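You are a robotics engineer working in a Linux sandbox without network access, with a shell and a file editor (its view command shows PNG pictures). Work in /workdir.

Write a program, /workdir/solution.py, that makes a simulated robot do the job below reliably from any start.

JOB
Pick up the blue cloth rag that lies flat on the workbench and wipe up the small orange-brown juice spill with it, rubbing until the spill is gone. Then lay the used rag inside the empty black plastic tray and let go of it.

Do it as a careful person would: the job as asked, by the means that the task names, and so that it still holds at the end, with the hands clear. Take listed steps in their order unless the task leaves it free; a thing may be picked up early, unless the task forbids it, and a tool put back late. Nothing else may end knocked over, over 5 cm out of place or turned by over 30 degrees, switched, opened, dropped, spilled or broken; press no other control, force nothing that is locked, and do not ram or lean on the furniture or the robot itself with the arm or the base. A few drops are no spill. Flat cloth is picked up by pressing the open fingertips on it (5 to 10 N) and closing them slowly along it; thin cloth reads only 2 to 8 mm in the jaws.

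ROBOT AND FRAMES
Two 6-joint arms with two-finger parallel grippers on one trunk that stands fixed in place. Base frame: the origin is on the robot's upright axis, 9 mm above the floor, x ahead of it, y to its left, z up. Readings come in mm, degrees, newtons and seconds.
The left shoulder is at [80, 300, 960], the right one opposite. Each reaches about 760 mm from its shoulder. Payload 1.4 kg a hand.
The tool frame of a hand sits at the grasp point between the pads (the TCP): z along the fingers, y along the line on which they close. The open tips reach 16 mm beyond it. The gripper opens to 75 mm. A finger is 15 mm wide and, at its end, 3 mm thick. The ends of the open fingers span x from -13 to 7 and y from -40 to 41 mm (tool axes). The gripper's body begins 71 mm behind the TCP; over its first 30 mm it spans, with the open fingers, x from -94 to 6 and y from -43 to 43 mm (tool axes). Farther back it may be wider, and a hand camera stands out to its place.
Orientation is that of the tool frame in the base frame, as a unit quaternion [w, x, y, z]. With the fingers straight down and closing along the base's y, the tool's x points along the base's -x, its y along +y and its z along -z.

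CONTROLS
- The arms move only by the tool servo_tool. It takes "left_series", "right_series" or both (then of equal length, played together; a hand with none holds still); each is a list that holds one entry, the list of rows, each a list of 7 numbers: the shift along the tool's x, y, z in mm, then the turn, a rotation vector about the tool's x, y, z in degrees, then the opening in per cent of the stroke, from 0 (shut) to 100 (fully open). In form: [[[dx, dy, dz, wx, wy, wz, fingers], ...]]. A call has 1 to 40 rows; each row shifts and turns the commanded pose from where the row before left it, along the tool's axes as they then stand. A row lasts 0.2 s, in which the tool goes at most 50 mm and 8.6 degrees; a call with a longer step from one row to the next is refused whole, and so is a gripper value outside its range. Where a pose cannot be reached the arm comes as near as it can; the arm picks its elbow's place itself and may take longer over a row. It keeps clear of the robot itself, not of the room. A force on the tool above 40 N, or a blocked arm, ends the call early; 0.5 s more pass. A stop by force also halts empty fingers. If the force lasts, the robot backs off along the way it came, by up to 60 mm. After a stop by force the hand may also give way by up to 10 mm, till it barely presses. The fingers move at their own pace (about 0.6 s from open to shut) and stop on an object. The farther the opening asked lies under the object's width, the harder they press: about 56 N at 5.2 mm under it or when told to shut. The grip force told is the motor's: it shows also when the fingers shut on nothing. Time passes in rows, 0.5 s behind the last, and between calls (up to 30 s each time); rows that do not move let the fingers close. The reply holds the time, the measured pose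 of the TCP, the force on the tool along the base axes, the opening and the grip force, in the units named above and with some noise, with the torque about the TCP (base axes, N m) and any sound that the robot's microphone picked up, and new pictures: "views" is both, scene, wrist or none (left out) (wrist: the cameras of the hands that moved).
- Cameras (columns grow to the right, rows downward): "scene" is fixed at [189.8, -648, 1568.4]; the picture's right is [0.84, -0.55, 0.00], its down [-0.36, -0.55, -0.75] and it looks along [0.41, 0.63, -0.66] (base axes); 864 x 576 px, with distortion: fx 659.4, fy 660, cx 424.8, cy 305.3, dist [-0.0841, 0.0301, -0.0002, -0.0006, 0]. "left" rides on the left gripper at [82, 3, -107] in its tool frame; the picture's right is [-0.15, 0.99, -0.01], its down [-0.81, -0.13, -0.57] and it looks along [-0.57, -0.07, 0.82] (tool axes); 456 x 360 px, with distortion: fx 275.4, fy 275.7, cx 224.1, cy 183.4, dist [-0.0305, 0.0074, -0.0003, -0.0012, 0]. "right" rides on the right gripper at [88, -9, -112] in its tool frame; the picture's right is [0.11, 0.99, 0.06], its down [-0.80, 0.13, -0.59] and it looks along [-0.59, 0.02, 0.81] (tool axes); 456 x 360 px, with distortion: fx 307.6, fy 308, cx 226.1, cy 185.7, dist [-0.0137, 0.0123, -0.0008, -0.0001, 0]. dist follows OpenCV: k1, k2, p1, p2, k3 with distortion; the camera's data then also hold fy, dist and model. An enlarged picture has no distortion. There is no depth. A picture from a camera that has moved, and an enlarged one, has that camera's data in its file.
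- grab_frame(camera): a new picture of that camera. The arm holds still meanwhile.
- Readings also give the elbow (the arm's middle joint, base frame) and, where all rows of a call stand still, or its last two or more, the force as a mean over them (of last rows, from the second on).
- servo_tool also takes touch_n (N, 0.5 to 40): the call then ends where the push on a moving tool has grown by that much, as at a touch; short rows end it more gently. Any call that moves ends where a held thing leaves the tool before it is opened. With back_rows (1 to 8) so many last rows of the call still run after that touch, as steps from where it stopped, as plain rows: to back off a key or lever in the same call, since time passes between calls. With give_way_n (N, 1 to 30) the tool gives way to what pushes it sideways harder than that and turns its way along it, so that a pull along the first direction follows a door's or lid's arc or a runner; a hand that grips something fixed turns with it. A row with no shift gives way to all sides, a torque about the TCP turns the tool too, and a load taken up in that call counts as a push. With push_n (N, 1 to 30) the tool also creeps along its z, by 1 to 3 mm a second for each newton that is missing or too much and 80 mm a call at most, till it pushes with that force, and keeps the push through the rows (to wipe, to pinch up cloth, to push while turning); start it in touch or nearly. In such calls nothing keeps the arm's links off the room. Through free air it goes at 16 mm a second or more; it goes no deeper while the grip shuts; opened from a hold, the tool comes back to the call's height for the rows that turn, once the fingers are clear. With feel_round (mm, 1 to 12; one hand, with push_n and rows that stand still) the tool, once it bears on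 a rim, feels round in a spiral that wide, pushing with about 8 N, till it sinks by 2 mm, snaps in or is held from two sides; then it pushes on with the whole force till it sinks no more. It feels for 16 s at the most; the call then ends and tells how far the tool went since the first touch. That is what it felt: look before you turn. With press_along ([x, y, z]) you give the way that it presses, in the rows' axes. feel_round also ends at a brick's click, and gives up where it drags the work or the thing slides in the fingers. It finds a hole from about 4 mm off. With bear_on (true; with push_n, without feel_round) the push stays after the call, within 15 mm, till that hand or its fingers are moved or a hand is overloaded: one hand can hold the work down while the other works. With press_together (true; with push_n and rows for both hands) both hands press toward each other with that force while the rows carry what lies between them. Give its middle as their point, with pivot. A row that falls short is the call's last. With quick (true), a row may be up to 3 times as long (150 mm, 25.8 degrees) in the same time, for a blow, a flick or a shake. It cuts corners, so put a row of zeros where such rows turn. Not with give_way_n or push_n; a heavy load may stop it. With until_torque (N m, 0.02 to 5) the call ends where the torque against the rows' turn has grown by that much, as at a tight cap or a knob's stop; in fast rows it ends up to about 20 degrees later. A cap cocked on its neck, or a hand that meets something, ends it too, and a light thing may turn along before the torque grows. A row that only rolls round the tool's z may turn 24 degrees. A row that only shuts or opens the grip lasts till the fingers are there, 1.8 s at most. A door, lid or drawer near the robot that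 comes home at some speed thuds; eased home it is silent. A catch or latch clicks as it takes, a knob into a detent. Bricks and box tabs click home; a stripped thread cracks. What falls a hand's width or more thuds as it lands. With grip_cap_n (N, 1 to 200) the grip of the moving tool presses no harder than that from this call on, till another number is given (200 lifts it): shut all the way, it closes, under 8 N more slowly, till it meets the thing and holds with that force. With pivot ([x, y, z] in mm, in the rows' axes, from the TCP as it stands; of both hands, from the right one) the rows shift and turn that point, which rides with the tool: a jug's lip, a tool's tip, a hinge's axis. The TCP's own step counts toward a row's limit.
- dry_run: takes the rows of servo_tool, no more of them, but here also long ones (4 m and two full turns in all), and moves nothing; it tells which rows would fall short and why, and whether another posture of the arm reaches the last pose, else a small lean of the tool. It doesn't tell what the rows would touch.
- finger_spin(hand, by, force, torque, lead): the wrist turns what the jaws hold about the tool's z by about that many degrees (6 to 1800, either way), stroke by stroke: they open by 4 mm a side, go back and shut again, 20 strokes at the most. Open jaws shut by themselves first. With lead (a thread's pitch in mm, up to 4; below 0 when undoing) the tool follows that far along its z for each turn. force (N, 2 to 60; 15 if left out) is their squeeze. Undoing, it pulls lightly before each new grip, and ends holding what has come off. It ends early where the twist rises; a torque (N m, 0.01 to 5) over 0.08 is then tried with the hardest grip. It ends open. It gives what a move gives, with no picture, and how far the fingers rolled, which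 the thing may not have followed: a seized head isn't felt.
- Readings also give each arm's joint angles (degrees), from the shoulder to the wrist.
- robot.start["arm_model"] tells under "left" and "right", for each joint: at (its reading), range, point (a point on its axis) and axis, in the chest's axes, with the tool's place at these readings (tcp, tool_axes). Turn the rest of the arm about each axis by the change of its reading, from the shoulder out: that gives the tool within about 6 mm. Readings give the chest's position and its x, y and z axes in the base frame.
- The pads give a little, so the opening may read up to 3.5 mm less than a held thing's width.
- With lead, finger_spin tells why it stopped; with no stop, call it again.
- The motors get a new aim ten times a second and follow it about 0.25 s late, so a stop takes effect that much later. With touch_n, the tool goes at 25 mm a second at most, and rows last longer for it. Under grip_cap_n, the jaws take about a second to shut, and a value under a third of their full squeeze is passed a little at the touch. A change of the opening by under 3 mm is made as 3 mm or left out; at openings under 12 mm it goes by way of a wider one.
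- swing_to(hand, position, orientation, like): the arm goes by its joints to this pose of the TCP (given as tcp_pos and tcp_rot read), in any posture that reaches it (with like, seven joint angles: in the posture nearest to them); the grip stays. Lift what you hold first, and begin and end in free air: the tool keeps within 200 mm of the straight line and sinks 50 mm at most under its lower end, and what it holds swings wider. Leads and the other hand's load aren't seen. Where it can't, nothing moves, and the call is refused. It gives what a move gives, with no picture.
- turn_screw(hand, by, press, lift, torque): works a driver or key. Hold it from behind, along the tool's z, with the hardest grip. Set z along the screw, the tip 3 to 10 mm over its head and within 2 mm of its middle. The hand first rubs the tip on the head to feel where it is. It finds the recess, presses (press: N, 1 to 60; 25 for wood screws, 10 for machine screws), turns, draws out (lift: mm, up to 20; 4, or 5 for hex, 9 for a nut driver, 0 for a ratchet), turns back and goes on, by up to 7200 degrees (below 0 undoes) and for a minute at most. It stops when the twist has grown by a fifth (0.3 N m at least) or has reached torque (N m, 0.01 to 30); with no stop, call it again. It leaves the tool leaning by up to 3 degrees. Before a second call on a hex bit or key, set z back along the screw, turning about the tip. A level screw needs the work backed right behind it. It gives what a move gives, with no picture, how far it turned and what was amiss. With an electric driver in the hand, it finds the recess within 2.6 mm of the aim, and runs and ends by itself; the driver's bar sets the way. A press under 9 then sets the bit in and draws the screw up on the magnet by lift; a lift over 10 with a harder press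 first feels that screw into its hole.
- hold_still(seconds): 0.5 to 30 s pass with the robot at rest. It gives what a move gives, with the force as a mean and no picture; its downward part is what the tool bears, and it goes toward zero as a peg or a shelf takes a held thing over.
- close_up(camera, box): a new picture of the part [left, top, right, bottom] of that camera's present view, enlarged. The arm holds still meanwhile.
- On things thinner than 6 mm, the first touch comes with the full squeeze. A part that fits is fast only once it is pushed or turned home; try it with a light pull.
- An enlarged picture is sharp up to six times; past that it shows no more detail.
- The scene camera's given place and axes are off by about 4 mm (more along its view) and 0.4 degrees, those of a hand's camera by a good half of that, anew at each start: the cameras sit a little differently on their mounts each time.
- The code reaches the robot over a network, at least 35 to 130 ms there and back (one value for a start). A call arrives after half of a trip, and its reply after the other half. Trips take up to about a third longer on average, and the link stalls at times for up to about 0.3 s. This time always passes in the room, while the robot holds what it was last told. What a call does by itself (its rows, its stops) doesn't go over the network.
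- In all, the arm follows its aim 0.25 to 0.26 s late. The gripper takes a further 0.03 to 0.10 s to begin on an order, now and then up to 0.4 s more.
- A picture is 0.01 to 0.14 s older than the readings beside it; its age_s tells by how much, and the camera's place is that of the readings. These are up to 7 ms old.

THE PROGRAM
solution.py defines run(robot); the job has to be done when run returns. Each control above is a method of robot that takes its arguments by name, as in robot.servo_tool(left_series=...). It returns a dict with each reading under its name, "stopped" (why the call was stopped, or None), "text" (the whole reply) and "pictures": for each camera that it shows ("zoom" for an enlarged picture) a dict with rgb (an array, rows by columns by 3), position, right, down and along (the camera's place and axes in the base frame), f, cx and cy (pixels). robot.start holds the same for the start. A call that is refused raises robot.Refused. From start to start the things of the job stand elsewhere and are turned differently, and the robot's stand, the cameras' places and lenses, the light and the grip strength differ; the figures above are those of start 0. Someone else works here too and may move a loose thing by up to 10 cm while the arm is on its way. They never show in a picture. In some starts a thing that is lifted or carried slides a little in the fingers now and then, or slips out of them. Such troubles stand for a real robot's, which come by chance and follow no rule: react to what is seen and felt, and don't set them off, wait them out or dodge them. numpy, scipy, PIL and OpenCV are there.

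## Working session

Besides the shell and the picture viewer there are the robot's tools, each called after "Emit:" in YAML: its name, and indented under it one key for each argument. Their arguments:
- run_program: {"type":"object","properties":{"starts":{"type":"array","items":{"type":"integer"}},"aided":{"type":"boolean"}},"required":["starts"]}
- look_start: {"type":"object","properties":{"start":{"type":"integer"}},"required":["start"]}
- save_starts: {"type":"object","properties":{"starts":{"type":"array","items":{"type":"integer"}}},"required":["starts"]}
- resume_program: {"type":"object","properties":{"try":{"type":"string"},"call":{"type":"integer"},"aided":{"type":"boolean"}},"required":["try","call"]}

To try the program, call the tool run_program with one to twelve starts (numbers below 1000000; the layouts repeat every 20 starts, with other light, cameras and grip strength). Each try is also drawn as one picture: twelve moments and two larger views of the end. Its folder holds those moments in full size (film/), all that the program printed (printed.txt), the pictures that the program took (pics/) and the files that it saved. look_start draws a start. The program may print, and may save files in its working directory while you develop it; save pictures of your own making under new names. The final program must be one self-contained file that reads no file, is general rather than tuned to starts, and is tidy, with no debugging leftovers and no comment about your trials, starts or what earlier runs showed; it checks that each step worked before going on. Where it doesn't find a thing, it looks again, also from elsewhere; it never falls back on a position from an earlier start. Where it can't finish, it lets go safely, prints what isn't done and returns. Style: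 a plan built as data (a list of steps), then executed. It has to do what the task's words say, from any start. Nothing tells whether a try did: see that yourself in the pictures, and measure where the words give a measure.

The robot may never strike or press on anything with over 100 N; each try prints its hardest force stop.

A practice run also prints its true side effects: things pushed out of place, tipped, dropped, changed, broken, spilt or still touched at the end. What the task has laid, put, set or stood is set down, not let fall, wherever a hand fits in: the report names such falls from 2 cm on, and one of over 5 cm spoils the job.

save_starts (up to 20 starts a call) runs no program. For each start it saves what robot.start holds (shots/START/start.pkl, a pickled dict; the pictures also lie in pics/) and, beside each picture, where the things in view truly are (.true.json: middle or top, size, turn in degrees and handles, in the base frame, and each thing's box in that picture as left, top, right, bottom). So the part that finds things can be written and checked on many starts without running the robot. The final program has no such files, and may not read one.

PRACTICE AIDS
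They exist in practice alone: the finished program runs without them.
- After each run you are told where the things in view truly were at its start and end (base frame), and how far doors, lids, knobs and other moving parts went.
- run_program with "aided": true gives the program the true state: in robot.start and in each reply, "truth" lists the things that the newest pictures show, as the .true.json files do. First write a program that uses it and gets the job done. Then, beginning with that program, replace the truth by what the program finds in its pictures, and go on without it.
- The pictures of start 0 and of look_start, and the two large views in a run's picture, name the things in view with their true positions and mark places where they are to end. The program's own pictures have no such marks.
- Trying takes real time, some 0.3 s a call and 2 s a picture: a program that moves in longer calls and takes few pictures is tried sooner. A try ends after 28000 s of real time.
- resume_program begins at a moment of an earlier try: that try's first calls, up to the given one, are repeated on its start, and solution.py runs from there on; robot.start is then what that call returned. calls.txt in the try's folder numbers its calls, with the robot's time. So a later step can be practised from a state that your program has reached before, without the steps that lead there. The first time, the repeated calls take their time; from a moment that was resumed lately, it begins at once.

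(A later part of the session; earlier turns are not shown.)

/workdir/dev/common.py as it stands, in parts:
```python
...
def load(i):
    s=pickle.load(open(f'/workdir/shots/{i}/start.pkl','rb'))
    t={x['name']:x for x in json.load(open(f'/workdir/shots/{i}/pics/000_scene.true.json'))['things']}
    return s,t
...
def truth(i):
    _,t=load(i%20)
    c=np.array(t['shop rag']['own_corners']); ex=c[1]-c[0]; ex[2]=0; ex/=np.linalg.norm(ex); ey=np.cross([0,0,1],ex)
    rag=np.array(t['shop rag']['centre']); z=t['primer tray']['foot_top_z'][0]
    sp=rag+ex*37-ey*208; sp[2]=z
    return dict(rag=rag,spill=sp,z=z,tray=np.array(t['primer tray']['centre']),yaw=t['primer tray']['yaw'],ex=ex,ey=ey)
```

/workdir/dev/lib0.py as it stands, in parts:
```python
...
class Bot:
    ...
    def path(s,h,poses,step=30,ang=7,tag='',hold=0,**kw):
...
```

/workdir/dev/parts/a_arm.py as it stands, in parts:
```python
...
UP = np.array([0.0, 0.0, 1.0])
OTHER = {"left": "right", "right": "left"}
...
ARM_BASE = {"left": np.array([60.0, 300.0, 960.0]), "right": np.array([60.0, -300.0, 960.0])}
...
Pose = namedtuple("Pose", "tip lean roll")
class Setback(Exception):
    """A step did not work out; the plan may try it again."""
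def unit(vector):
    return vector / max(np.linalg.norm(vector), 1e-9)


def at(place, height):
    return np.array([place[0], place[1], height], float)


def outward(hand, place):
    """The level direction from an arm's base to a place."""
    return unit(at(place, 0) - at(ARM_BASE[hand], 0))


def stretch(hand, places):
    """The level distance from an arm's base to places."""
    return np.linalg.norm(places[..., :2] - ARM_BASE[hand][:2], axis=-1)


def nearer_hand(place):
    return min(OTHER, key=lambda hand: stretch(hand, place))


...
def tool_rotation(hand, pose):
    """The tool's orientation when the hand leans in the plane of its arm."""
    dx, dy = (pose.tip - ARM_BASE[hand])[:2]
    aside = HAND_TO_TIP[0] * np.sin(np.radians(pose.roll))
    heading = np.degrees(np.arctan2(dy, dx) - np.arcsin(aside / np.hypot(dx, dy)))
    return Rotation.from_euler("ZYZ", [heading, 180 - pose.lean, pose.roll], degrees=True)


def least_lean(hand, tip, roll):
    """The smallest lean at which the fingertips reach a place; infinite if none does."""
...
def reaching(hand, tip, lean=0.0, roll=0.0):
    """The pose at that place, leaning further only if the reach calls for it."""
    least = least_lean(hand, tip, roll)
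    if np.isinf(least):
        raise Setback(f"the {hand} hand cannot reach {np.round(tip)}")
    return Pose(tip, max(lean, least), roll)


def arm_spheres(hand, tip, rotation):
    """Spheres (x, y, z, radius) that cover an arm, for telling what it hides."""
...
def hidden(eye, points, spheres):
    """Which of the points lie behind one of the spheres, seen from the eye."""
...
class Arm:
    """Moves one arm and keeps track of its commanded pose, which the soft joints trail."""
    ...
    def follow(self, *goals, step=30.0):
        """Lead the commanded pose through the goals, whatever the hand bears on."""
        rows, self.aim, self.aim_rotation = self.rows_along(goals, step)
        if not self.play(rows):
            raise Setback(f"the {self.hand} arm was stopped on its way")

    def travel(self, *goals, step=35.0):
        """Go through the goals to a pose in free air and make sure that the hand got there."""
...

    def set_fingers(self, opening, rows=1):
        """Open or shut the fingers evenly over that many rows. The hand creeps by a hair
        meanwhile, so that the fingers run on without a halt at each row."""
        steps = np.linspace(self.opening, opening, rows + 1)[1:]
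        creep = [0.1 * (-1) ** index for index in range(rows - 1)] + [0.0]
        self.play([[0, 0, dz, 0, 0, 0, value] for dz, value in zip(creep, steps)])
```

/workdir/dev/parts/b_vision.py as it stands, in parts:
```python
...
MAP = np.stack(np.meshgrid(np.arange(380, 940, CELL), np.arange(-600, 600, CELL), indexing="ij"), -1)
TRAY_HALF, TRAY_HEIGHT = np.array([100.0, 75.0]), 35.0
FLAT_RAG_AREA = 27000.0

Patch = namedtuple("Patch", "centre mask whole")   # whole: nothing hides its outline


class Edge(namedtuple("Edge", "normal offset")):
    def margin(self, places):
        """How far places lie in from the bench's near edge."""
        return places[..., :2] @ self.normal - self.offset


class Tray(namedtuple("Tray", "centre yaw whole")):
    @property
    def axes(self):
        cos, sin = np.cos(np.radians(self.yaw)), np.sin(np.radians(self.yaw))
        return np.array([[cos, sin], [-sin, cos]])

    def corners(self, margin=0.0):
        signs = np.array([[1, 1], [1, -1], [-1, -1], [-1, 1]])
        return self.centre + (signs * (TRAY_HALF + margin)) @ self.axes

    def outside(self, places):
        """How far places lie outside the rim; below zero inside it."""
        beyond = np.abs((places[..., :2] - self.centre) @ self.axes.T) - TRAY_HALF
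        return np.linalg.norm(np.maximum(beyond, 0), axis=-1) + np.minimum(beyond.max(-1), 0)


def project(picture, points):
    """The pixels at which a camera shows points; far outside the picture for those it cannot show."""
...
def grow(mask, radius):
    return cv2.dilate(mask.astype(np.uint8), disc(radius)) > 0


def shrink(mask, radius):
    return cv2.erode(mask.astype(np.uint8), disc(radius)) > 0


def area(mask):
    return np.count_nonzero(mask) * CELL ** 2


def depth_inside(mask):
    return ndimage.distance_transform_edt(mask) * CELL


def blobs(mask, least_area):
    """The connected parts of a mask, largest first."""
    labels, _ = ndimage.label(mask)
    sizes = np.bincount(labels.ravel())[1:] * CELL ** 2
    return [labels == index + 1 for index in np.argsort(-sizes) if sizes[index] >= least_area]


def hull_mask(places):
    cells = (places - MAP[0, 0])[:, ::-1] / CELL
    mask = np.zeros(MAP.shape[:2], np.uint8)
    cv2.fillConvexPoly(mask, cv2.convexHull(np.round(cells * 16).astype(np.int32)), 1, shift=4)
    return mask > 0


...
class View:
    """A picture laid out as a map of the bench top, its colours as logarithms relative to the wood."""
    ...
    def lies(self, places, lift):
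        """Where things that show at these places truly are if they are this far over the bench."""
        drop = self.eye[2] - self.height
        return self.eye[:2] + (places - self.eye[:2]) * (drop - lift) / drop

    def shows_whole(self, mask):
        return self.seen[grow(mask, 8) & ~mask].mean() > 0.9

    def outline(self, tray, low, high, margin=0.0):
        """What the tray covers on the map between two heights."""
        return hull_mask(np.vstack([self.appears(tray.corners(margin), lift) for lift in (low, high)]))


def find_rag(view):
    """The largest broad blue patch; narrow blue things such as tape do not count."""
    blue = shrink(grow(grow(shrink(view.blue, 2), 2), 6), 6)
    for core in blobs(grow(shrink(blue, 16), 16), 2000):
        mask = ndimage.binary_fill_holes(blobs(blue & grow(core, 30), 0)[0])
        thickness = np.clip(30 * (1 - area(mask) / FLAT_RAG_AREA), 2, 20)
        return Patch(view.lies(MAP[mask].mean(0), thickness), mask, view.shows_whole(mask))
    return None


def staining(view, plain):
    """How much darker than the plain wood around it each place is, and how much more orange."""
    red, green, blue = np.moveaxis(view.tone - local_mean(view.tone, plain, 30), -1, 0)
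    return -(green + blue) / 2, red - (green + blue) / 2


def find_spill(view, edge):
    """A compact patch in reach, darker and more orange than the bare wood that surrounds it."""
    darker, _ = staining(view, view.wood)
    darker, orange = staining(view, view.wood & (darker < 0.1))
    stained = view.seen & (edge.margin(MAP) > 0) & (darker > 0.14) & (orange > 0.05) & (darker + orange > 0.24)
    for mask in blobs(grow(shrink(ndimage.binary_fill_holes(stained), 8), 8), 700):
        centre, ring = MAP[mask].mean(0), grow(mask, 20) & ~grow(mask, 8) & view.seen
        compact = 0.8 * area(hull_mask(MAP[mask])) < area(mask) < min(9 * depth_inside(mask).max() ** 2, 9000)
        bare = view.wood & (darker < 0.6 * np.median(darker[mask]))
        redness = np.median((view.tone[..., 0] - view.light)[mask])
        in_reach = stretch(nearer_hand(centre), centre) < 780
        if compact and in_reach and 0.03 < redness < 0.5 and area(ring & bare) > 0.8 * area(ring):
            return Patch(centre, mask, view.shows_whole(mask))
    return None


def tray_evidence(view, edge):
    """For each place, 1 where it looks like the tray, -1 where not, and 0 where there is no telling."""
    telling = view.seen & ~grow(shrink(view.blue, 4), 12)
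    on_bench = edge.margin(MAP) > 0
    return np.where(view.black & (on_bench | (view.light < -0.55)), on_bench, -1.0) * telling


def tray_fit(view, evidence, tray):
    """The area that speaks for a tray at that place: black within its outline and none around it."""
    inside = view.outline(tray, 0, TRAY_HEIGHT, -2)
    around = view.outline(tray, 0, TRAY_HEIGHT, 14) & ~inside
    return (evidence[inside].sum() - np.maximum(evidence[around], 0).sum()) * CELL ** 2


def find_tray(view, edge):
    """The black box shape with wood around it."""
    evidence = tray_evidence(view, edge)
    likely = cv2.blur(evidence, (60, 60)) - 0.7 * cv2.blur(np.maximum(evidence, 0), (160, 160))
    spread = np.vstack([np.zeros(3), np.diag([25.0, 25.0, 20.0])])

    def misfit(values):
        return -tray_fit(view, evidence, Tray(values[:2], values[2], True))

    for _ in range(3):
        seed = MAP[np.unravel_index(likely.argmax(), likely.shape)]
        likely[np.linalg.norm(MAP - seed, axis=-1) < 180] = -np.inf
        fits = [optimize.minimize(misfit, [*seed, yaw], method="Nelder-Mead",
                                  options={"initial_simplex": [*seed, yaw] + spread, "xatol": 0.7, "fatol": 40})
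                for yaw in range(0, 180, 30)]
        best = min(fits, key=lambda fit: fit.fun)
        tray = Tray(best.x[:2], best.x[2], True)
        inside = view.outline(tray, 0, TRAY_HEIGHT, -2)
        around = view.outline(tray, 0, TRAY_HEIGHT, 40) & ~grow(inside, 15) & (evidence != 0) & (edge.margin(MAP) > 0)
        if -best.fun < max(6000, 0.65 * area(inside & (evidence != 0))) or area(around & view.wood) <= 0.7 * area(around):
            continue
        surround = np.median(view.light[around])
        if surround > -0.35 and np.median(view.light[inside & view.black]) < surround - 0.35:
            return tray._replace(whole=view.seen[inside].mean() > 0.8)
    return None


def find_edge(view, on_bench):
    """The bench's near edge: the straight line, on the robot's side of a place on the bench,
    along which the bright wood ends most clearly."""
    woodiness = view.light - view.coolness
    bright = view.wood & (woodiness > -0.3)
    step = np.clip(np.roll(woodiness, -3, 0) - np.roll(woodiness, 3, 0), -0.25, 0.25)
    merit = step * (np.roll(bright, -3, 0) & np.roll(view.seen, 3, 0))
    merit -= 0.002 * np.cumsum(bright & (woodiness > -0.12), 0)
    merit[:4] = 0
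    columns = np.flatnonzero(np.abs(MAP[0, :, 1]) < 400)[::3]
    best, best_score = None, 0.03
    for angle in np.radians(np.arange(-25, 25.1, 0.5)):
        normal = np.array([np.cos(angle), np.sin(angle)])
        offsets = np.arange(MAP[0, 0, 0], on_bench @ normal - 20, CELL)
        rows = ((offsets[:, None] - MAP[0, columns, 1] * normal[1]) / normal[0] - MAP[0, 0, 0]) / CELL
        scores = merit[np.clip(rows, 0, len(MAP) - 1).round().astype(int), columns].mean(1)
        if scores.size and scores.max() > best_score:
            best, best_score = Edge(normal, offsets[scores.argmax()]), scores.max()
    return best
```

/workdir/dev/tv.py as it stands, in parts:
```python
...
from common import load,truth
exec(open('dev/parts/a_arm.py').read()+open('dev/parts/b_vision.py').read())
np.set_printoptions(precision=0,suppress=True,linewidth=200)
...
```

```bash
cd /workdir && python3 - <<'EOF'
p='dev/parts/b_vision.py'; s=open(p).read()
a=s.index('def find_tray'); b=s.index('def find_edge')
s=s[:a]+'''def stands_out(view, edge, evidence, tray):
    """Whether a fitted tray is black nearly throughout and has bright wood around it."""
    inside = view.outline(tray, 0, TRAY_HEIGHT, -2)
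    around = view.outline(tray, 0, TRAY_HEIGHT, 40) & ~grow(inside, 15) & (evidence != 0) & (edge.margin(MAP) > 0)
    if tray_fit(view, evidence, tray) < max(6000, 0.65 * area(inside & (evidence != 0))):
        return False
    if area(around & view.wood) <= 0.7 * area(around):
        return False
    surround = np.median(view.light[around])
    return surround > -0.35 and np.median(view.light[inside & view.black]) < surround - 0.35


def find_tray(view, edge):
    """The black box shape that fits the picture best."""
    evidence = tray_evidence(view, edge)
    likely = cv2.blur(evidence, (60, 60)) - 0.7 * cv2.blur(np.maximum(evidence, 0), (160, 160))
    spread = np.vstack([np.zeros(3), np.diag([25.0, 25.0, 20.0])])

    def misfit(values):
        return -tray_fit(view, evidence, Tray(values[:2], values[2]))

    fits = []
    for _ in range(3):
        seed = MAP[np.unravel_index(likely.argmax(), likely.shape)]
        likely[np.linalg.norm(MAP - seed, axis=-1) < 180] = -np.inf
        for yaw in range(0, 180, 30):
            options = {"initial_simplex": [*seed, yaw] + spread, "xatol": 0.7, "fatol": 40}
            fits.append(optimize.minimize(misfit, [*seed, yaw], method="Nelder-Mead", options=options))
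    trays = (Tray(fit.x[:2], fit.x[2]) for fit in sorted(fits, key=lambda fit: fit.fun))
    return next((tray for tray in trays if stands_out(view, edge, evidence, tray)), None)


'''+s[b:]
s=s.replace('"centre yaw whole"','"centre yaw"')
s=s.replace('''Patch = namedtuple("Patch", "centre mask whole")   # whole: nothing hides its outline
''','''
class Patch(namedtuple("Patch", "view mask thickness")):
    def places(self, bench):
        """Where the patch lies if the bench is that high."""
        return self.view.lies(MAP[self.mask], bench + self.thickness - self.view.height)
''')
s=s.replace('''        thickness = np.clip(30 * (1 - area(mask) / FLAT_RAG_AREA), 2, 20)
        return Patch(view.lies(MAP[mask].mean(0), thickness), mask, view.shows_whole(mask))''','''        return Patch(view, mask, np.clip(30 * (1 - area(mask) / FLAT_RAG_AREA), 2, 20))''')
s=s.replace("return Patch(centre, mask, view.shows_whole(mask))","return Patch(view, mask, 0.0)")
s=s.replace('''    def shows_whole(self, mask):
        return self.seen[grow(mask, 8) & ~mask].mean() > 0.9

''','')
s=s.replace('''def tray_evidence''','''def find_remains(view, spill):
    """What is left of the spill. The faint trace of damp wood does not count."""
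    before = spill.view
    darker, orange = staining(before, before.wood & ~grow(spill.mask, 8))
    full_darker, full_orange = np.median(darker[spill.mask]), np.median(orange[spill.mask])
    region = grow(hull_mask(spill.places(view.height)), 20)
    darker, _ = staining(view, view.wood)
    darker, orange = staining(view, view.wood & (darker < 0.1))
    stained = region & view.seen & (darker > 0.45 * full_darker) & (orange > 0.3 * full_orange)
    spots = blobs(grow(shrink(stained, 2), 2), 36)
    return Patch(view, np.any(spots, axis=0), 0.0) if spots else None


def tray_evidence''')
s=s.replace('''def staining(''','''def has_moved(rag, view, edge):
    """Whether a new view shows wood where the rag lay, or cloth beside that place."""
    bared = shrink(rag.mask, 10) & view.wood
    covered = shrink(view.blue, 4) & grow(rag.mask, 120) & ~grow(rag.mask, 8) & rag.view.wood & (edge.margin(MAP) > 0)
    return area(bared | covered) > 1500


def staining(''')
open(p,'w').write(s)

p='dev/parts/a_arm.py'; s=open(p).read()
s=s.replace('''    def set_fingers(''','''    def swing(self, goal):
        """Travel to a pose on a curve round the arm's base."""
        base = ARM_BASE[self.hand]
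        ends = [(stretch(self.hand, pose.tip), np.arctan2(*(pose.tip - base)[1::-1]), pose.tip[2], pose.lean, pose.roll)
                for pose in (self.aim, reaching(self.hand, *goal))]
        stations = np.linspace(*ends, int(abs(ends[1][1] - ends[0][1]) / 0.5) + 2)[1:]
        self.travel(*(Pose(at(base[:2] + radius * np.array([np.cos(heading), np.sin(heading)]), height), lean, roll)
                      for radius, heading, height, lean, roll in stations))

    def set_fingers(''')
open(p,'w').write(s)
EOF
cat > dev/parts/c_job.py <<'EOF'


# ---------------------------------------------------------------- choosing poses

USUAL_BENCH_HEIGHT = 880.0      # serves the first look only; the height is then found by touch
CLEAR_HEIGHT = 105.0            # empty fingers travel this far over the bench
HANG_HEIGHT = 140.0             # fingers that hold the rag travel this far over the bench
PINCH_SPRING, WIPE_SPRING = 40.0, 32.0      # command beyond contact; the arm gives about 0.2 N per mm
PINCH_STRETCH = 630.0           # farther out, level fingers would put the hand's camera on the bench
WIPE_STRETCH = 712.0
SIDE_ROLL = {"left": 80.0, "right": -80.0}  # turns the camera out from under a leaning hand
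BUNDLE_HALF = np.array([70.0, 40.0])        # the gathered rag, along and across the jaws


def sprung(hand, pose, depth):
    """The command that keeps the soft arm at a pose while it bears down by that depth."""
    return Pose(pose.tip - depth * (UP + 0.4 * outward(hand, pose.tip)), pose.lean - 0.13 * depth, pose.roll)


def clearance(hand, pose, gap, bench, tray):
    """How far the gripper's body and camera stay over the bench, and these and the fingers over the tray's rim."""
    body = [(x, side * (43 + gap / 2), -87) for x in (9, -40, -91) for side in (-1, 0, 1)]
    camera = [(x, y, z) for x in (70, 100) for y in (-22, 22) for z in (-112, -138)]
    fingers = [(x * share, side * (gap / 2 + 3 + 25 * share), -80 * share)
               for share in (0, 0.25, 0.5, 0.75) for x in (9, -70) for side in (-1, 1)]
    points = pose.tip + tool_rotation(hand, pose).apply(body + camera + fingers)
    heights = points[:, 2] - bench
    over_rim = np.abs(tray.outside(points)) < 18
    return min(heights[:-len(fingers)].min(), (heights[over_rim] - TRAY_HEIGHT).min(initial=np.inf))


def share_hidden(eye, points, hand, pose, holding):
    """The share of the points that an arm in that pose would hide from the eye."""
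    spheres = arm_spheres(hand, pose.tip, tool_rotation(hand, pose))
    if holding:
        spheres = np.vstack([spheres, [*(pose.tip - 45 * UP), 85]])
    return hidden(eye, points, spheres).mean()


def pose_round_base(hand, radius, swing, height, lean=0.0):
    """A pose that far from the arm's base, swung outward by that angle from straight ahead."""
    heading = np.radians(swing) * np.sign(ARM_BASE[hand][1])
    return reaching(hand, at(ARM_BASE[hand][:2] + radius * np.array([np.cos(heading), np.sin(heading)]), height), lean)


def rest_pose(hand, eye):
    """A pose off the bench in which the arm hides least of the work from the scene camera."""
    places = MAP[::12, ::12].reshape(-1, 2)
    places = places[(places[:, 0] > 460) & (np.linalg.norm(places, axis=1) < 880) & (np.abs(places[:, 1]) < 480)]
    points = np.column_stack([places, np.full(len(places), USUAL_BENCH_HEIGHT)])
    choices = [(300, 0), (220, 0), (220, -20), (220, -40), (300, 30), (220, 30), (300, 60), (220, 60), (300, 90)]
    poses = [pose_round_base(hand, *choice, USUAL_BENCH_HEIGHT + CLEAR_HEIGHT) for choice in choices]
    costs = [share_hidden(eye, points, hand, pose, False) + 0.002 * rank for rank, pose in enumerate(poses)]
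    return poses[int(np.argmin(costs))]


def pinch_pose(hand, rag, bench, tray):
    """A pose with level fingers on the rag, as near its middle as reach and the tray allow; or None."""
    middle = rag.places(bench).mean(0)
    places = rag._replace(mask=shrink(rag.mask, 12)).places(bench)[::5]
    off_middle = np.linalg.norm(places - middle, axis=1)
    leeway = 70 if tray.outside(middle) < 90 else 35
    usable = (stretch(hand, places) <= PINCH_STRETCH) & (off_middle < leeway)
    for place in places[usable][np.argsort(off_middle[usable])]:
        pose = reaching(hand, at(place, bench + 0.7 * rag.thickness), 10)
        if clearance(hand, pose, 75, bench, tray) > 3:
            return pose
    return None


def laying_pose(hand, bench, tray):
    """The pose in which the held rag comes to lie best inside the tray, with the hand low but clear of the rim."""
    out = outward(hand, tray.centre)
    best, best_cost = None, np.inf
    for roll in np.arange(-90.0, 91.0, 15.0):
        for short in (0, 10, 20, 30, 45, 60):
            place = at(tray.centre, bench) - short * out
            if np.isinf(least_lean(hand, place + (HANG_HEIGHT + 20) * UP - 10 * out, roll)):
                continue
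            for height in range(22, 75, 4):
                pose = Pose(place + height * UP, max(least_lean(hand, place + height * UP, roll), 10), roll)
                if np.isinf(pose.lean) or clearance(hand, pose, 34, bench, tray) < 10:
                    continue
                axes = tool_rotation(hand, pose).as_matrix()
                along = unit(np.cross(axes[:, 1], UP))[:2]
                sides = np.array([along, [-along[1], along[0]]]) * BUNDLE_HALF[:, None]
                corners = (place + 15 * axes[:, 2])[:2] + np.array([[1, 1], [1, -1], [-1, 1], [-1, -1]]) @ sides
                cost = tray.outside(corners).max() + 0.7 * height + 0.1 * abs(roll) + 0.2 * pose.lean
                if cost < best_cost:
                    best, best_cost = pose, cost
                break
    if best is None:
        raise Setback("the tray is out of reach")
    return best


# ---------------------------------------------------------------- the job

class Job:
    """What is known about the bench, and the moves of which the plan's steps are made."""

    def __init__(self, robot):
        self.robot = robot
        self.arms = {hand: Arm(robot, hand) for hand in OTHER}
        self.scene_camera = robot.start["pictures"]["scene"]
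        self.rests = {hand: rest_pose(hand, self.scene_camera["position"]) for hand in OTHER}
        self.bench, self.bench_felt = USUAL_BENCH_HEIGHT, False
        self.edge = self.spill = self.stain = self.tray = self.free_top = None

    @property
    def holder(self):
        return next((arm for arm in self.arms.values() if arm.holding), None)

    # -- looking

    def view_of(self, picture):
        spheres = [arm_spheres(arm.hand, arm.tip, arm.rotation) for arm in self.arms.values()]
        return View(picture, self.bench, np.vstack(spheres))

    def look(self, camera="scene"):
        return self.view_of(self.robot.grab_frame(camera=camera)["pictures"][camera])

    def look_closely(self, place):
        """An enlarged scene view of a place, or the whole view if the place is not well inside it."""
        corners = at(place, self.bench) + 110 * np.array([[1, 1, 0], [1, -1, 0], [-1, 1, 0], [-1, -1, 0]])
        pixels = np.clip(project(self.scene_camera, corners), 0, self.scene_camera["rgb"].shape[1::-1])
        if np.ptp(pixels, axis=0).min() < 40:
            return self.look()
        box = [int(value) for value in (*pixels.min(0), *pixels.max(0))]
        return self.view_of(self.robot.close_up(camera="scene", box=box)["pictures"]["zoom"])

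    def hand_views(self):
        """Views of the bench from the cameras of the empty hands, taken one by one."""
        for arm in self.arms.values():
            if not arm.holding:
                for swing in (0, -28):
                    arm.swing(pose_round_base(arm.hand, 470, swing, self.bench + 230, 25))
                    yield self.look(arm.hand)
                self.rest(arm)

    def search(self, name, finder):
        """Find a thing with the empty hands out of the way; failing that, through their cameras."""
        self.rest_empty_hands()
        found = finder(self.look()) or finder(self.look()) or next(filter(None, map(finder, self.hand_views())), None)
        self.rest_empty_hands()
        if found is None:
            raise Setback(f"the {name} is not to be seen")
        return found

    def track_tray(self, view):
        """Take over the tray's new place if the view shows it elsewhere; tell whether it does."""
        tray, evidence = find_tray(view, self.edge), tray_evidence(view, self.edge)
        if tray is None or tray_fit(view, evidence, tray) < tray_fit(view, evidence, self.tray) + 2500:
            return False
        self.tray = tray
        return True

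    def open_places(self):
        """Places on the bench, and how much room there is round each of them."""
        top = self.free_top & (self.tray.outside(MAP) > 10)
        return MAP[::4, ::4][top[::4, ::4]], depth_inside(top)[::4, ::4][top[::4, ::4]]

    # -- moving

    def rise(self, arm, height):
        """Lift the hand to that height over the bench, drawing it in a little if it is far out."""
        if arm.aim.tip[2] < self.bench + height - 15:
            inward = np.clip(stretch(arm.hand, arm.tip) - 620, 0, 30) * outward(arm.hand, arm.tip)
            arm.travel(Pose(at(arm.tip - inward, self.bench + height), arm.aim.lean, arm.aim.roll), step=25)

    def rest(self, arm):
        if np.linalg.norm(arm.aim.tip - self.rests[arm.hand].tip) > 5:
            self.rise(arm, CLEAR_HEIGHT)
            arm.swing(self.rests[arm.hand])

    def rest_empty_hands(self):
        for arm in self.arms.values():
            if not arm.holding:
                self.rest(arm)

    def bear_down(self, arm, pose, depth):
        """Lower the hand at a pose until it bears on the bench with the arm sprung by that depth."""
        tip = pose.tip + 10 * UP
        for _ in range(5):
            arm.follow(sprung(arm.hand, pose._replace(tip=tip), depth), step=10)
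            lacking = depth - (arm.tip[2] - arm.aim.tip[2])
            if lacking < 5:
                return
            tip = tip - min(lacking, 25) * UP
        raise Setback("the fingers do not meet the bench")

    def lower_rag(self, arm, pose):
        """Lower the hanging rag while moving outward, so that it folds into a pad under the fingers."""
        above = at(pose.tip - 35 * outward(arm.hand, pose.tip), self.bench + HANG_HEIGHT)
        self.rise(arm, HANG_HEIGHT)
        arm.travel(pose._replace(tip=above), step=30)
        arm.follow(pose, step=14)

    def let_go(self, arm):
        arm.set_fingers(45)
        if arm.gap < 20:
            raise Setback("the fingers do not open")
        back = arm.aim.tip - 35 * arm.aim_rotation.apply(UP) + 10 * UP
        arm.follow(arm.aim._replace(tip=back), arm.aim._replace(tip=at(back, self.bench + CLEAR_HEIGHT + 20)), step=20)

    # -- handling the rag

    def pinch(self, arm, rag, pose):
        """Press the open fingertips on the rag, close them along it and lift it."""
        arm.opening = 100.0
        arm.swing(pose._replace(tip=at(pose.tip, self.bench + CLEAR_HEIGHT - 15)))
        arm.follow(pose._replace(tip=pose.tip + 30 * UP), step=20)
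        view = self.look()
        if has_moved(rag, view, self.edge):
            raise Setback("the rag has been moved")
        if self.track_tray(view) and clearance(arm.hand, pose, 75, self.bench, self.tray) < 0:
            raise Setback("the tray has been moved into the hand's way")
        self.bear_down(arm, pose, PINCH_SPRING)
        if has_moved(rag, self.look(), self.edge):
            raise Setback("the rag has been moved")
        if not self.bench_felt:
            self.bench, self.bench_felt = arm.tip[2] - 3, True
        arm.set_fingers(0, rows=13)
        if not arm.holding:
            raise Setback("the fingers shut on nothing")
        self.rise(arm, HANG_HEIGHT)

    def set_down(self, arm, taker):
        """Lay the rag on a free part of the bench where that hand can pinch it."""
        self.track_tray(self.look())
        places, room = self.open_places()
        costs = (4 * np.maximum(70 - room, 0) + 3 * np.maximum(stretch(taker, places) - (PINCH_STRETCH - 20), 0)
                 + 2 * np.maximum(stretch(arm.hand, places) - (WIPE_STRETCH - 30), 0)
                 + 0.3 * stretch(taker, places) + 0.2 * stretch(arm.hand, places))
        place = at(places[costs.argmin()], self.bench + 12)
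        self.lower_rag(arm, reaching(arm.hand, place + 8 * outward(arm.hand, place), 30, SIDE_ROLL[arm.hand]))
        self.let_go(arm)

    def draw_nearer(self, rag):
        """Slide a rag that lies too far out for a pinch toward the robot, under the shut fingers."""
        middle = rag.places(self.bench).mean(0)
        arm = self.arms[nearer_hand(middle)]
        out = outward(arm.hand, middle)
        beyond = stretch(arm.hand, middle) - PINCH_STRETCH
        way = min(beyond + 30, self.edge.margin(middle) - 55)
        pose = reaching(arm.hand, at(middle, self.bench + 8) - 20 * out, 30, SIDE_ROLL[arm.hand])
        end = pose._replace(tip=pose.tip - (way + 15) * out)
        if way < 15 or min(clearance(arm.hand, each, 0, self.bench, self.tray) for each in (pose, end)) < 0:
            raise Setback("the rag lies where no hand can take it")
        arm.opening = 4.0
        arm.swing(pose._replace(tip=at(pose.tip, self.bench + CLEAR_HEIGHT)))
        arm.follow(pose._replace(tip=pose.tip + 30 * UP), step=20)
        self.bear_down(arm, pose, WIPE_SPRING)
        arm.follow(sprung(arm.hand, end, WIPE_SPRING), step=10)

    def take_rag(self, hand):
        """Get the rag into that hand: off the bench, or from the other hand by way of the bench."""
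        for _ in range(4):
            if self.arms[hand].holding:
                return
            if self.holder:
                self.set_down(self.holder, hand)
            rag = self.search("rag", find_rag)
            self.tray = find_tray(rag.view, self.edge) or self.tray
            for taker in (hand, OTHER[hand]):
                pose = pinch_pose(taker, rag, self.bench, self.tray)
                if pose:
                    self.pinch(self.arms[taker], rag, pose)
                    break
            else:
                self.draw_nearer(rag)
        if not self.arms[hand].holding:
            raise Setback(f"the rag does not get into the {hand} hand")

    # -- wiping

    def rub(self, arm, places):
        """Set the rag down in front of the places and rub it to and fro across them, lane by lane."""
        middle = at(places.mean(0), self.bench + 10)
        out = outward(arm.hand, middle)
        aside = np.cross(UP, out)
        lengths, widths = (places - middle[:2]) @ out[:2], (places - middle[:2]) @ aside[:2]
        near = min(lengths.min(), -20) - 25
        far = min(max(lengths.max(), 20) + 15, WIPE_STRETCH - stretch(arm.hand, middle))
        lanes = np.linspace(min(widths.min(), -12), max(widths.max(), 12), int(np.ptp(widths) / 22) + 2)
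        lean, roll = reaching(arm.hand, middle + min(far, 10) * out, 30, SIDE_ROLL[arm.hand])[1:]

        landing = Pose(middle + near * out, lean, roll)
        self.lower_rag(arm, landing)
        self.bear_down(arm, landing, WIPE_SPRING)
        middle[2] = arm.aim.tip[2] + WIPE_SPRING
        tips = [middle + length * out + lane * aside for lane in (*lanes, *lanes[::-1]) for length in (far, near)]
        arm.follow(*(sprung(arm.hand, reaching(arm.hand, tip, lean, roll), WIPE_SPRING) for tip in tips), step=20)
        self.rise(arm, HANG_HEIGHT)

    def uncover_spill(self, arm):
        """Carry the rag over a free part of the bench from where the arm leaves the spill in sight."""
        spill = self.spill.places(self.bench)
        middle = spill.mean(0)
        points = np.array([at(middle + 1.5 * (place - middle), self.bench) for place in spill[::12]])
        places, room = self.open_places()
        best, best_cost = arm.aim, np.inf
        for place in places[(room > 45) & (stretch(arm.hand, places) < WIPE_STRETCH)][::3]:
            pose = reaching(arm.hand, at(place, self.bench + HANG_HEIGHT), 35, arm.aim.roll)
            distance = np.linalg.norm(place - middle)
            cost = 2000 * share_hidden(self.scene_camera["position"], points, arm.hand, pose, True) + abs(distance - 170)
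            if cost < best_cost:
                best, best_cost = pose, cost
        arm.travel(best, step=30)

    def inspect_spill(self):
        """Look at where the spill was and note what is left of it."""
        places = self.spill.places(self.bench)

        def showing(view):
            return view if view.seen[hull_mask(places)].mean() > 0.9 else None

        view = showing(self.look_closely(places.mean(0))) or self.search("wiped place", showing)
        self.stain = find_remains(view, self.spill)

    # -- the steps of the plan

    def survey(self):
        rag = self.search("rag", find_rag)
        middle = rag.places(self.bench).mean(0)
        self.edge = find_edge(rag.view, middle) or self.search("bench's edge", lambda view: find_edge(view, middle))
        self.spill = find_spill(rag.view, self.edge) or self.search("spill", lambda view: find_spill(view, self.edge))
        self.tray = find_tray(rag.view, self.edge) or self.search("tray", lambda view: find_tray(view, self.edge))
        self.stain = self.spill
        top = grow(rag.mask | self.spill.mask, 8) | rag.view.outline(self.tray, 0, TRAY_HEIGHT, 15)
        for view in (rag.view, self.spill.view):
            top |= view.wood & (view.light - view.coolness > -0.35)
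        self.free_top = shrink(grow(top, 4), 4) & (self.edge.margin(MAP) > 0)

    def pick_up_rag(self):
        if self.stain:
            middle = self.stain.places(self.bench).mean(0)
            hand = self.holder.hand if self.holder else nearer_hand(self.search("rag", find_rag).places(self.bench).mean(0))
            self.take_rag(hand if stretch(hand, middle) < WIPE_STRETCH else nearer_hand(middle))

    def wipe_up_spill(self):
        for _ in range(3):
            if self.stain:
                arm = self.holder
                self.rub(arm, self.stain.places(self.bench))
                self.uncover_spill(arm)
                self.inspect_spill()
        if self.stain:
            raise Setback("some of the spill is still there")

    def pass_rag_to_tray_side(self):
        self.take_rag(nearer_hand(self.tray.centre))

    def lay_rag_in_tray(self):
        arm = self.holder
        self.rise(arm, HANG_HEIGHT)
        for _ in range(3):
            pose = laying_pose(arm.hand, self.bench, self.tray)
            above = at(pose.tip - 10 * outward(arm.hand, pose.tip), self.bench + HANG_HEIGHT + 20)
            arm.travel(pose._replace(tip=above), step=30)
            if not self.track_tray(self.look()):
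                break
        else:
            raise Setback("the tray does not stay in its place")
        arm.follow(pose, step=14)
        self.let_go(arm)

    def check_result(self):
        rag = self.search("rag", find_rag)
        self.track_tray(rag.view)
        inside = rag.view.outline(self.tray, TRAY_HEIGHT, TRAY_HEIGHT + 15, 4)
        if area(rag.mask & ~inside) > 0.07 * area(rag.mask):
            raise Setback("the rag is not inside the tray")
        self.inspect_spill()
        if self.stain:
            raise Setback("some of the spill is still there")

    def stop_safely(self):
        """Put a held rag down and take the hands away, as far as that can be done."""
        try:
            if self.holder:
                self.set_down(self.holder, self.holder.hand)
            self.rest_empty_hands()
        except (Setback, self.robot.Refused) as trouble:
            print(f"Could not clear the hands: {trouble}")


Step = namedtuple("Step", "goal action back")   # back: how many steps to go back after a setback

PLAN = [
    Step("find the rag, the spill and the tray", Job.survey, 0),
    Step("pick up the rag", Job.pick_up_rag, 0),
    Step("wipe up the spill", Job.wipe_up_spill, 1),
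    Step("get the rag into the hand on the tray's side", Job.pass_rag_to_tray_side, 0),
    Step("lay the rag in the tray and let go", Job.lay_rag_in_tray, 1),
    Step("end with the spill gone, the rag in the tray and the hands clear", Job.check_result, 4),
]
MOST_SETBACKS = 10


def run(robot):
    job, index, setbacks = Job(robot), 0, 0
    while index < len(PLAN):
        step = PLAN[index]
        try:
            step.action(job)
            index += 1
        except (Setback, robot.Refused) as trouble:
            print(f"Setback while trying to {step.goal}: {trouble}")
            setbacks += 1
            if setbacks > MOST_SETBACKS:
                job.stop_safely()
                print("Not done: " + "; ".join(left.goal for left in PLAN[index:]))
                return
            index -= step.back
    print("Done: the spill is wiped up and the rag lies in the tray.")
EOF
cat > dev/tp.py <<'EOF'
import sys,time; sys.path.insert(0,'dev')
from common import load,truth
exec(''.join(open(f'dev/parts/{n}.py').read() for n in ('a_arm','b_vision','c_job')))
np.set_printoptions(precision=0,suppress=True,linewidth=200)
for i in range(80):
    s,_=load(i); T=truth(i); eye=s['pictures']['scene']['position']
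    rp={h:rest_pose(h,eye) for h in OTHER}
    sph=np.vstack([arm_spheres(h,p.tip,tool_rotation(h,p)) for h,p in rp.items()])
    a=np.linspace(0,6.28,40); ring=np.stack([np.cos(a),np.sin(a),0*a],-1)
    hs=[hidden(eye,np.vstack([c+r*k*ring for k in (.3,.6,1)]),sph).mean() for c,r in ((T['rag'],110),(T['spill'],60),(T['tray'],115))]
    if max(hs)>0 or any(abs(p.tip[0]-360)>1 for p in rp.values()): print(i,eye,[(p.tip,float(p.lean)) for p in rp.values()],np.round(hs,2).tolist())
for i in range(20):
    T=truth(i); tr=Tray(T['tray'][:2],T['yaw']); t0=time.time(); p=laying_pose('right',T['z'],tr)
    print(i,'tray',tr,'pose',p.tip-at(tr.centre,T['z']),p.lean,p.roll,'%.2fs'%(time.time()-t0))
EOF
python3 dev/tp.py | sed 's/array//g'
```

```text
0 [ 190. -648. 1568.] [(([360., 300., 985.]), 1.0), (([ 210., -560.,  985.]), 1.0)] [0.0, 0.0, 0.0]
1 [ 272. -623. 2041.] [(([280., 300., 985.]), 0.0), (([ 229., -159.,  985.]), 0.0)] [0.0, 0.0, 0.0]
6 [ 159.  527. 1575.] [(([210., 560., 985.]), 1.0), (([ 360., -300.,  985.]), 1.0)] [0.0, 0.0, 0.0]
7 [ 292. -695. 1616.] [(([360., 300., 985.]), 1.0), (([ 229., -159.,  985.]), 0.0)] [0.0, 0.0, 0.0]
8 [ 186.  337. 1730.] [(([229., 159., 985.]), 0.0), (([ 280., -300.,  985.]), 0.0)] [0.0, 0.0, 0.0]
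12 [  300. -1050.  1660.] [(([360., 300., 985.]), 1.0), (([ 229., -159.,  985.]), 0.0)] [0.0, 0.0, 0.0]
17 [ 406. -505. 1754.] [(([360., 300., 985.]), 1.0), (([ 280., -300.,  985.]), 0.0)] [0.0, 0.0, 0.0]
20 [ 163. -544. 1651.] [(([360., 300., 985.]), 1.0), (([ 210., -560.,  985.]), 1.0)] [0.0, 0.0, 0.0]
21 [ 176. -700. 1947.] [(([280., 300., 985.]), 0.0), (([ 229., -159.,  985.]), 0.0)] [0.0, 0.0, 0.0]
22 [ 151. -613. 1616.] [(([360., 300., 985.]), 1.0), (([ 210., -560.,  985.]), 1.0)] [0.0, 0.0, 0.0]
23 [ 315.  471. 1718.] [(([229., 159., 985.]), 0.0), (([ 280., -300.,  985.]), 0.0)] [0.0, 0.0, 0.0]
24 [  71. -509. 1702.] [(([280., 300., 985.]), 0.0), (([ 210., -560.,  985.]), 1.0)] [0.0, 0.0, 0.0]
26 [ 114.  552. 1508.] [(([210., 560., 985.]), 1.0), (([ 360., -300.,  985.]), 1.0)] [0.0, 0.0, 0.0]
31 [ 539. -610. 1648.] [(([360., 300., 985.]), 1.0), (([ 280., -300.,  985.]), 0.0)] [0.0, 0.0, 0.0]
32 [ 252. -554. 1670.] [(([360., 300., 985.]), 1.0), (([ 229., -159.,  985.]), 0.0)] [0.0, 0.0, 0.0]
39 [-173. -849. 1688.] [(([360., 300., 985.]), 1.0), (([  60., -600.,  985.]), 1.0)] [0.0, 0.0, 0.0]
42 [ 264.  485. 1703.] [(([229., 159., 985.]), 0.0), (([ 280., -300.,  985.]), 0.0)] [0.0, 0.0, 0.0]
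44 [ 112. -502. 1738.] [(([280., 300., 985.]), 0.0), (([ 210., -560.,  985.]), 1.0)] [0.0, 0.0, 0.0]
46 [ 411. -468. 1770.] [(([360., 300., 985.]), 1.0), (([ 280., -300.,  985.]), 0.0)] [0.0, 0.0, 0.0]
49 [ 200.  360. 1743.] [(([229., 159., 985.]), 0.0), (([ 280., -300.,  985.]), 0.0)] [0.0, 0.0, 0.0]
51 [ 435. -690. 1522.] [(([360., 300., 985.]), 1.0), (([ 280., -300.,  985.]), 0.0)] [0.0, 0.0, 0.0]
52 [ 279. -712. 1501.] [(([360., 300., 985.]), 1.0), (([ 229., -159.,  985.]), 0.0)] [0.0, 0.0, 0.0]
54 [  71. -466. 1708.] [(([280., 300., 985.]), 0.0), (([ 210., -560.,  985.]), 1.0)] [0.0, 0.0, 0.0]
56 [ 185. -432. 1696.] [(([280., 300., 985.]), 0.0), (([ 229., -159.,  985.]), 0.0)] [0.0, 0.0, 0.0]
60 [  63. -776. 1902.] [(([280., 300., 985.]), 0.0), (([ 210., -560.,  985.]), 1.0)] [0.0, 0.0, 0.0]
62 [ 507.  664. 1586.] [(([280., 300., 985.]), 0.0), (([ 360., -300.,  985.]), 1.0)] [0.0, 0.0, 0.0]
67 [ 210. -621. 1659.] [(([360., 300., 985.]), 1.0), (([ 229., -159.,  985.]), 0.0)] [0.05, 0.0, 0.0]
69 [  11. -843. 1820.] [(([360., 300., 985.]), 1.0), (([ 210., -560.,  985.]), 1.0)] [0.0, 0.0, 0.0]
70 [ 206. -548. 1614.] [(([360., 300., 985.]), 1.0), (([ 229., -159.,  985.]), 0.0)] [0.0, 0.0, 0.0]
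72 [ 141. -522. 1626.] [(([360., 300., 985.]), 1.0), (([ 210., -560.,  985.]), 1.0)] [0.0, 0.0, 0.0]
79 [ 164. -450. 1754.] [(([280., 300., 985.]), 0.0), (([ 229., -159.,  985.]), 0.0)] [0.0, 0.0, 0.0]
0 tray Tray(centre=([ 705., -299.]), yaw=-170.0) pose [-10.  -0.  22.] 40.0 -15.0 0.02s
1 tray Tray(centre=([ 784., -167.]), yaw=-59.0) pose [-20.  -4.  50.] 55.5 75.0 0.06s
2 tray Tray(centre=([ 695., -294.]), yaw=108.0) pose [-10.  -0.  26.] 33.0 75.0 0.03s
3 tray Tray(centre=([ 630., -245.]), yaw=-156.0) pose [-10.  -1.  22.] 25.5 -15.0 0.01s
4 tray Tray(centre=([ 661., -352.]), yaw=124.0) pose [-10.   1.  22.] 30.0 45.0 0.02s
5 tray Tray(centre=([ 545., -293.]), yaw=-84.0) pose [ 0.  0. 22.] 10 -90.0 0.03s
6 tray Tray(centre=([ 724., -204.]), yaw=73.0) pose [-10.  -1.  30.] 41.0 -75.0 0.04s
7 tray Tray(centre=([ 592., -305.]), yaw=81.0) pose [ 0.  0. 22.] 13.5 -75.0 0.03s
8 tray Tray(centre=([ 672., -202.]), yaw=-167.0) pose [-10.  -2.  22.] 35.5 0.0 0.02s
9 tray Tray(centre=([ 575., -285.]), yaw=-112.0) pose [ 0.  0. 22.] 10.5 -60.0 0.02s
10 tray Tray(centre=([ 684., -210.]), yaw=115.0) pose [-10.  -1.  26.] 31.5 75.0 0.03s
11 tray Tray(centre=([ 745., -199.]), yaw=1.0) pose [-10.  -1.  22.] 51.5 15.0 0.03s
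12 tray Tray(centre=([ 700., -240.]), yaw=-147.0) pose [-10.  -1.  22.] 39.5 -30.0 0.02s
13 tray Tray(centre=([ 583., -229.]), yaw=-144.0) pose [ 0.  0. 22.] 17.5 -30.0 0.01s
14 tray Tray(centre=([ 610., -316.]), yaw=-55.0) pose [-10.   0.  22.] 19.0 45.0 0.02s
15 tray Tray(centre=([ 656., -263.]), yaw=-19.0) pose [-10.  -1.  22.] 31.0 15.0 0.01s
16 tray Tray(centre=([ 575., -207.]), yaw=-86.0) pose [ 0.  0. 22.] 10 90.0 0.03s
17 tray Tray(centre=([ 585., -246.]), yaw=156.0) pose [ 0.  0. 22.] 18.0 30.0 0.01s
18 tray Tray(centre=([ 565., -150.]), yaw=160.0) pose [ 0.  0. 22.] 17.5 30.0 0.02s
19 tray Tray(centre=([ 545., -303.]), yaw=-159.0) pose [ 0.  0. 22.] 10 -15.0 0.01s
```

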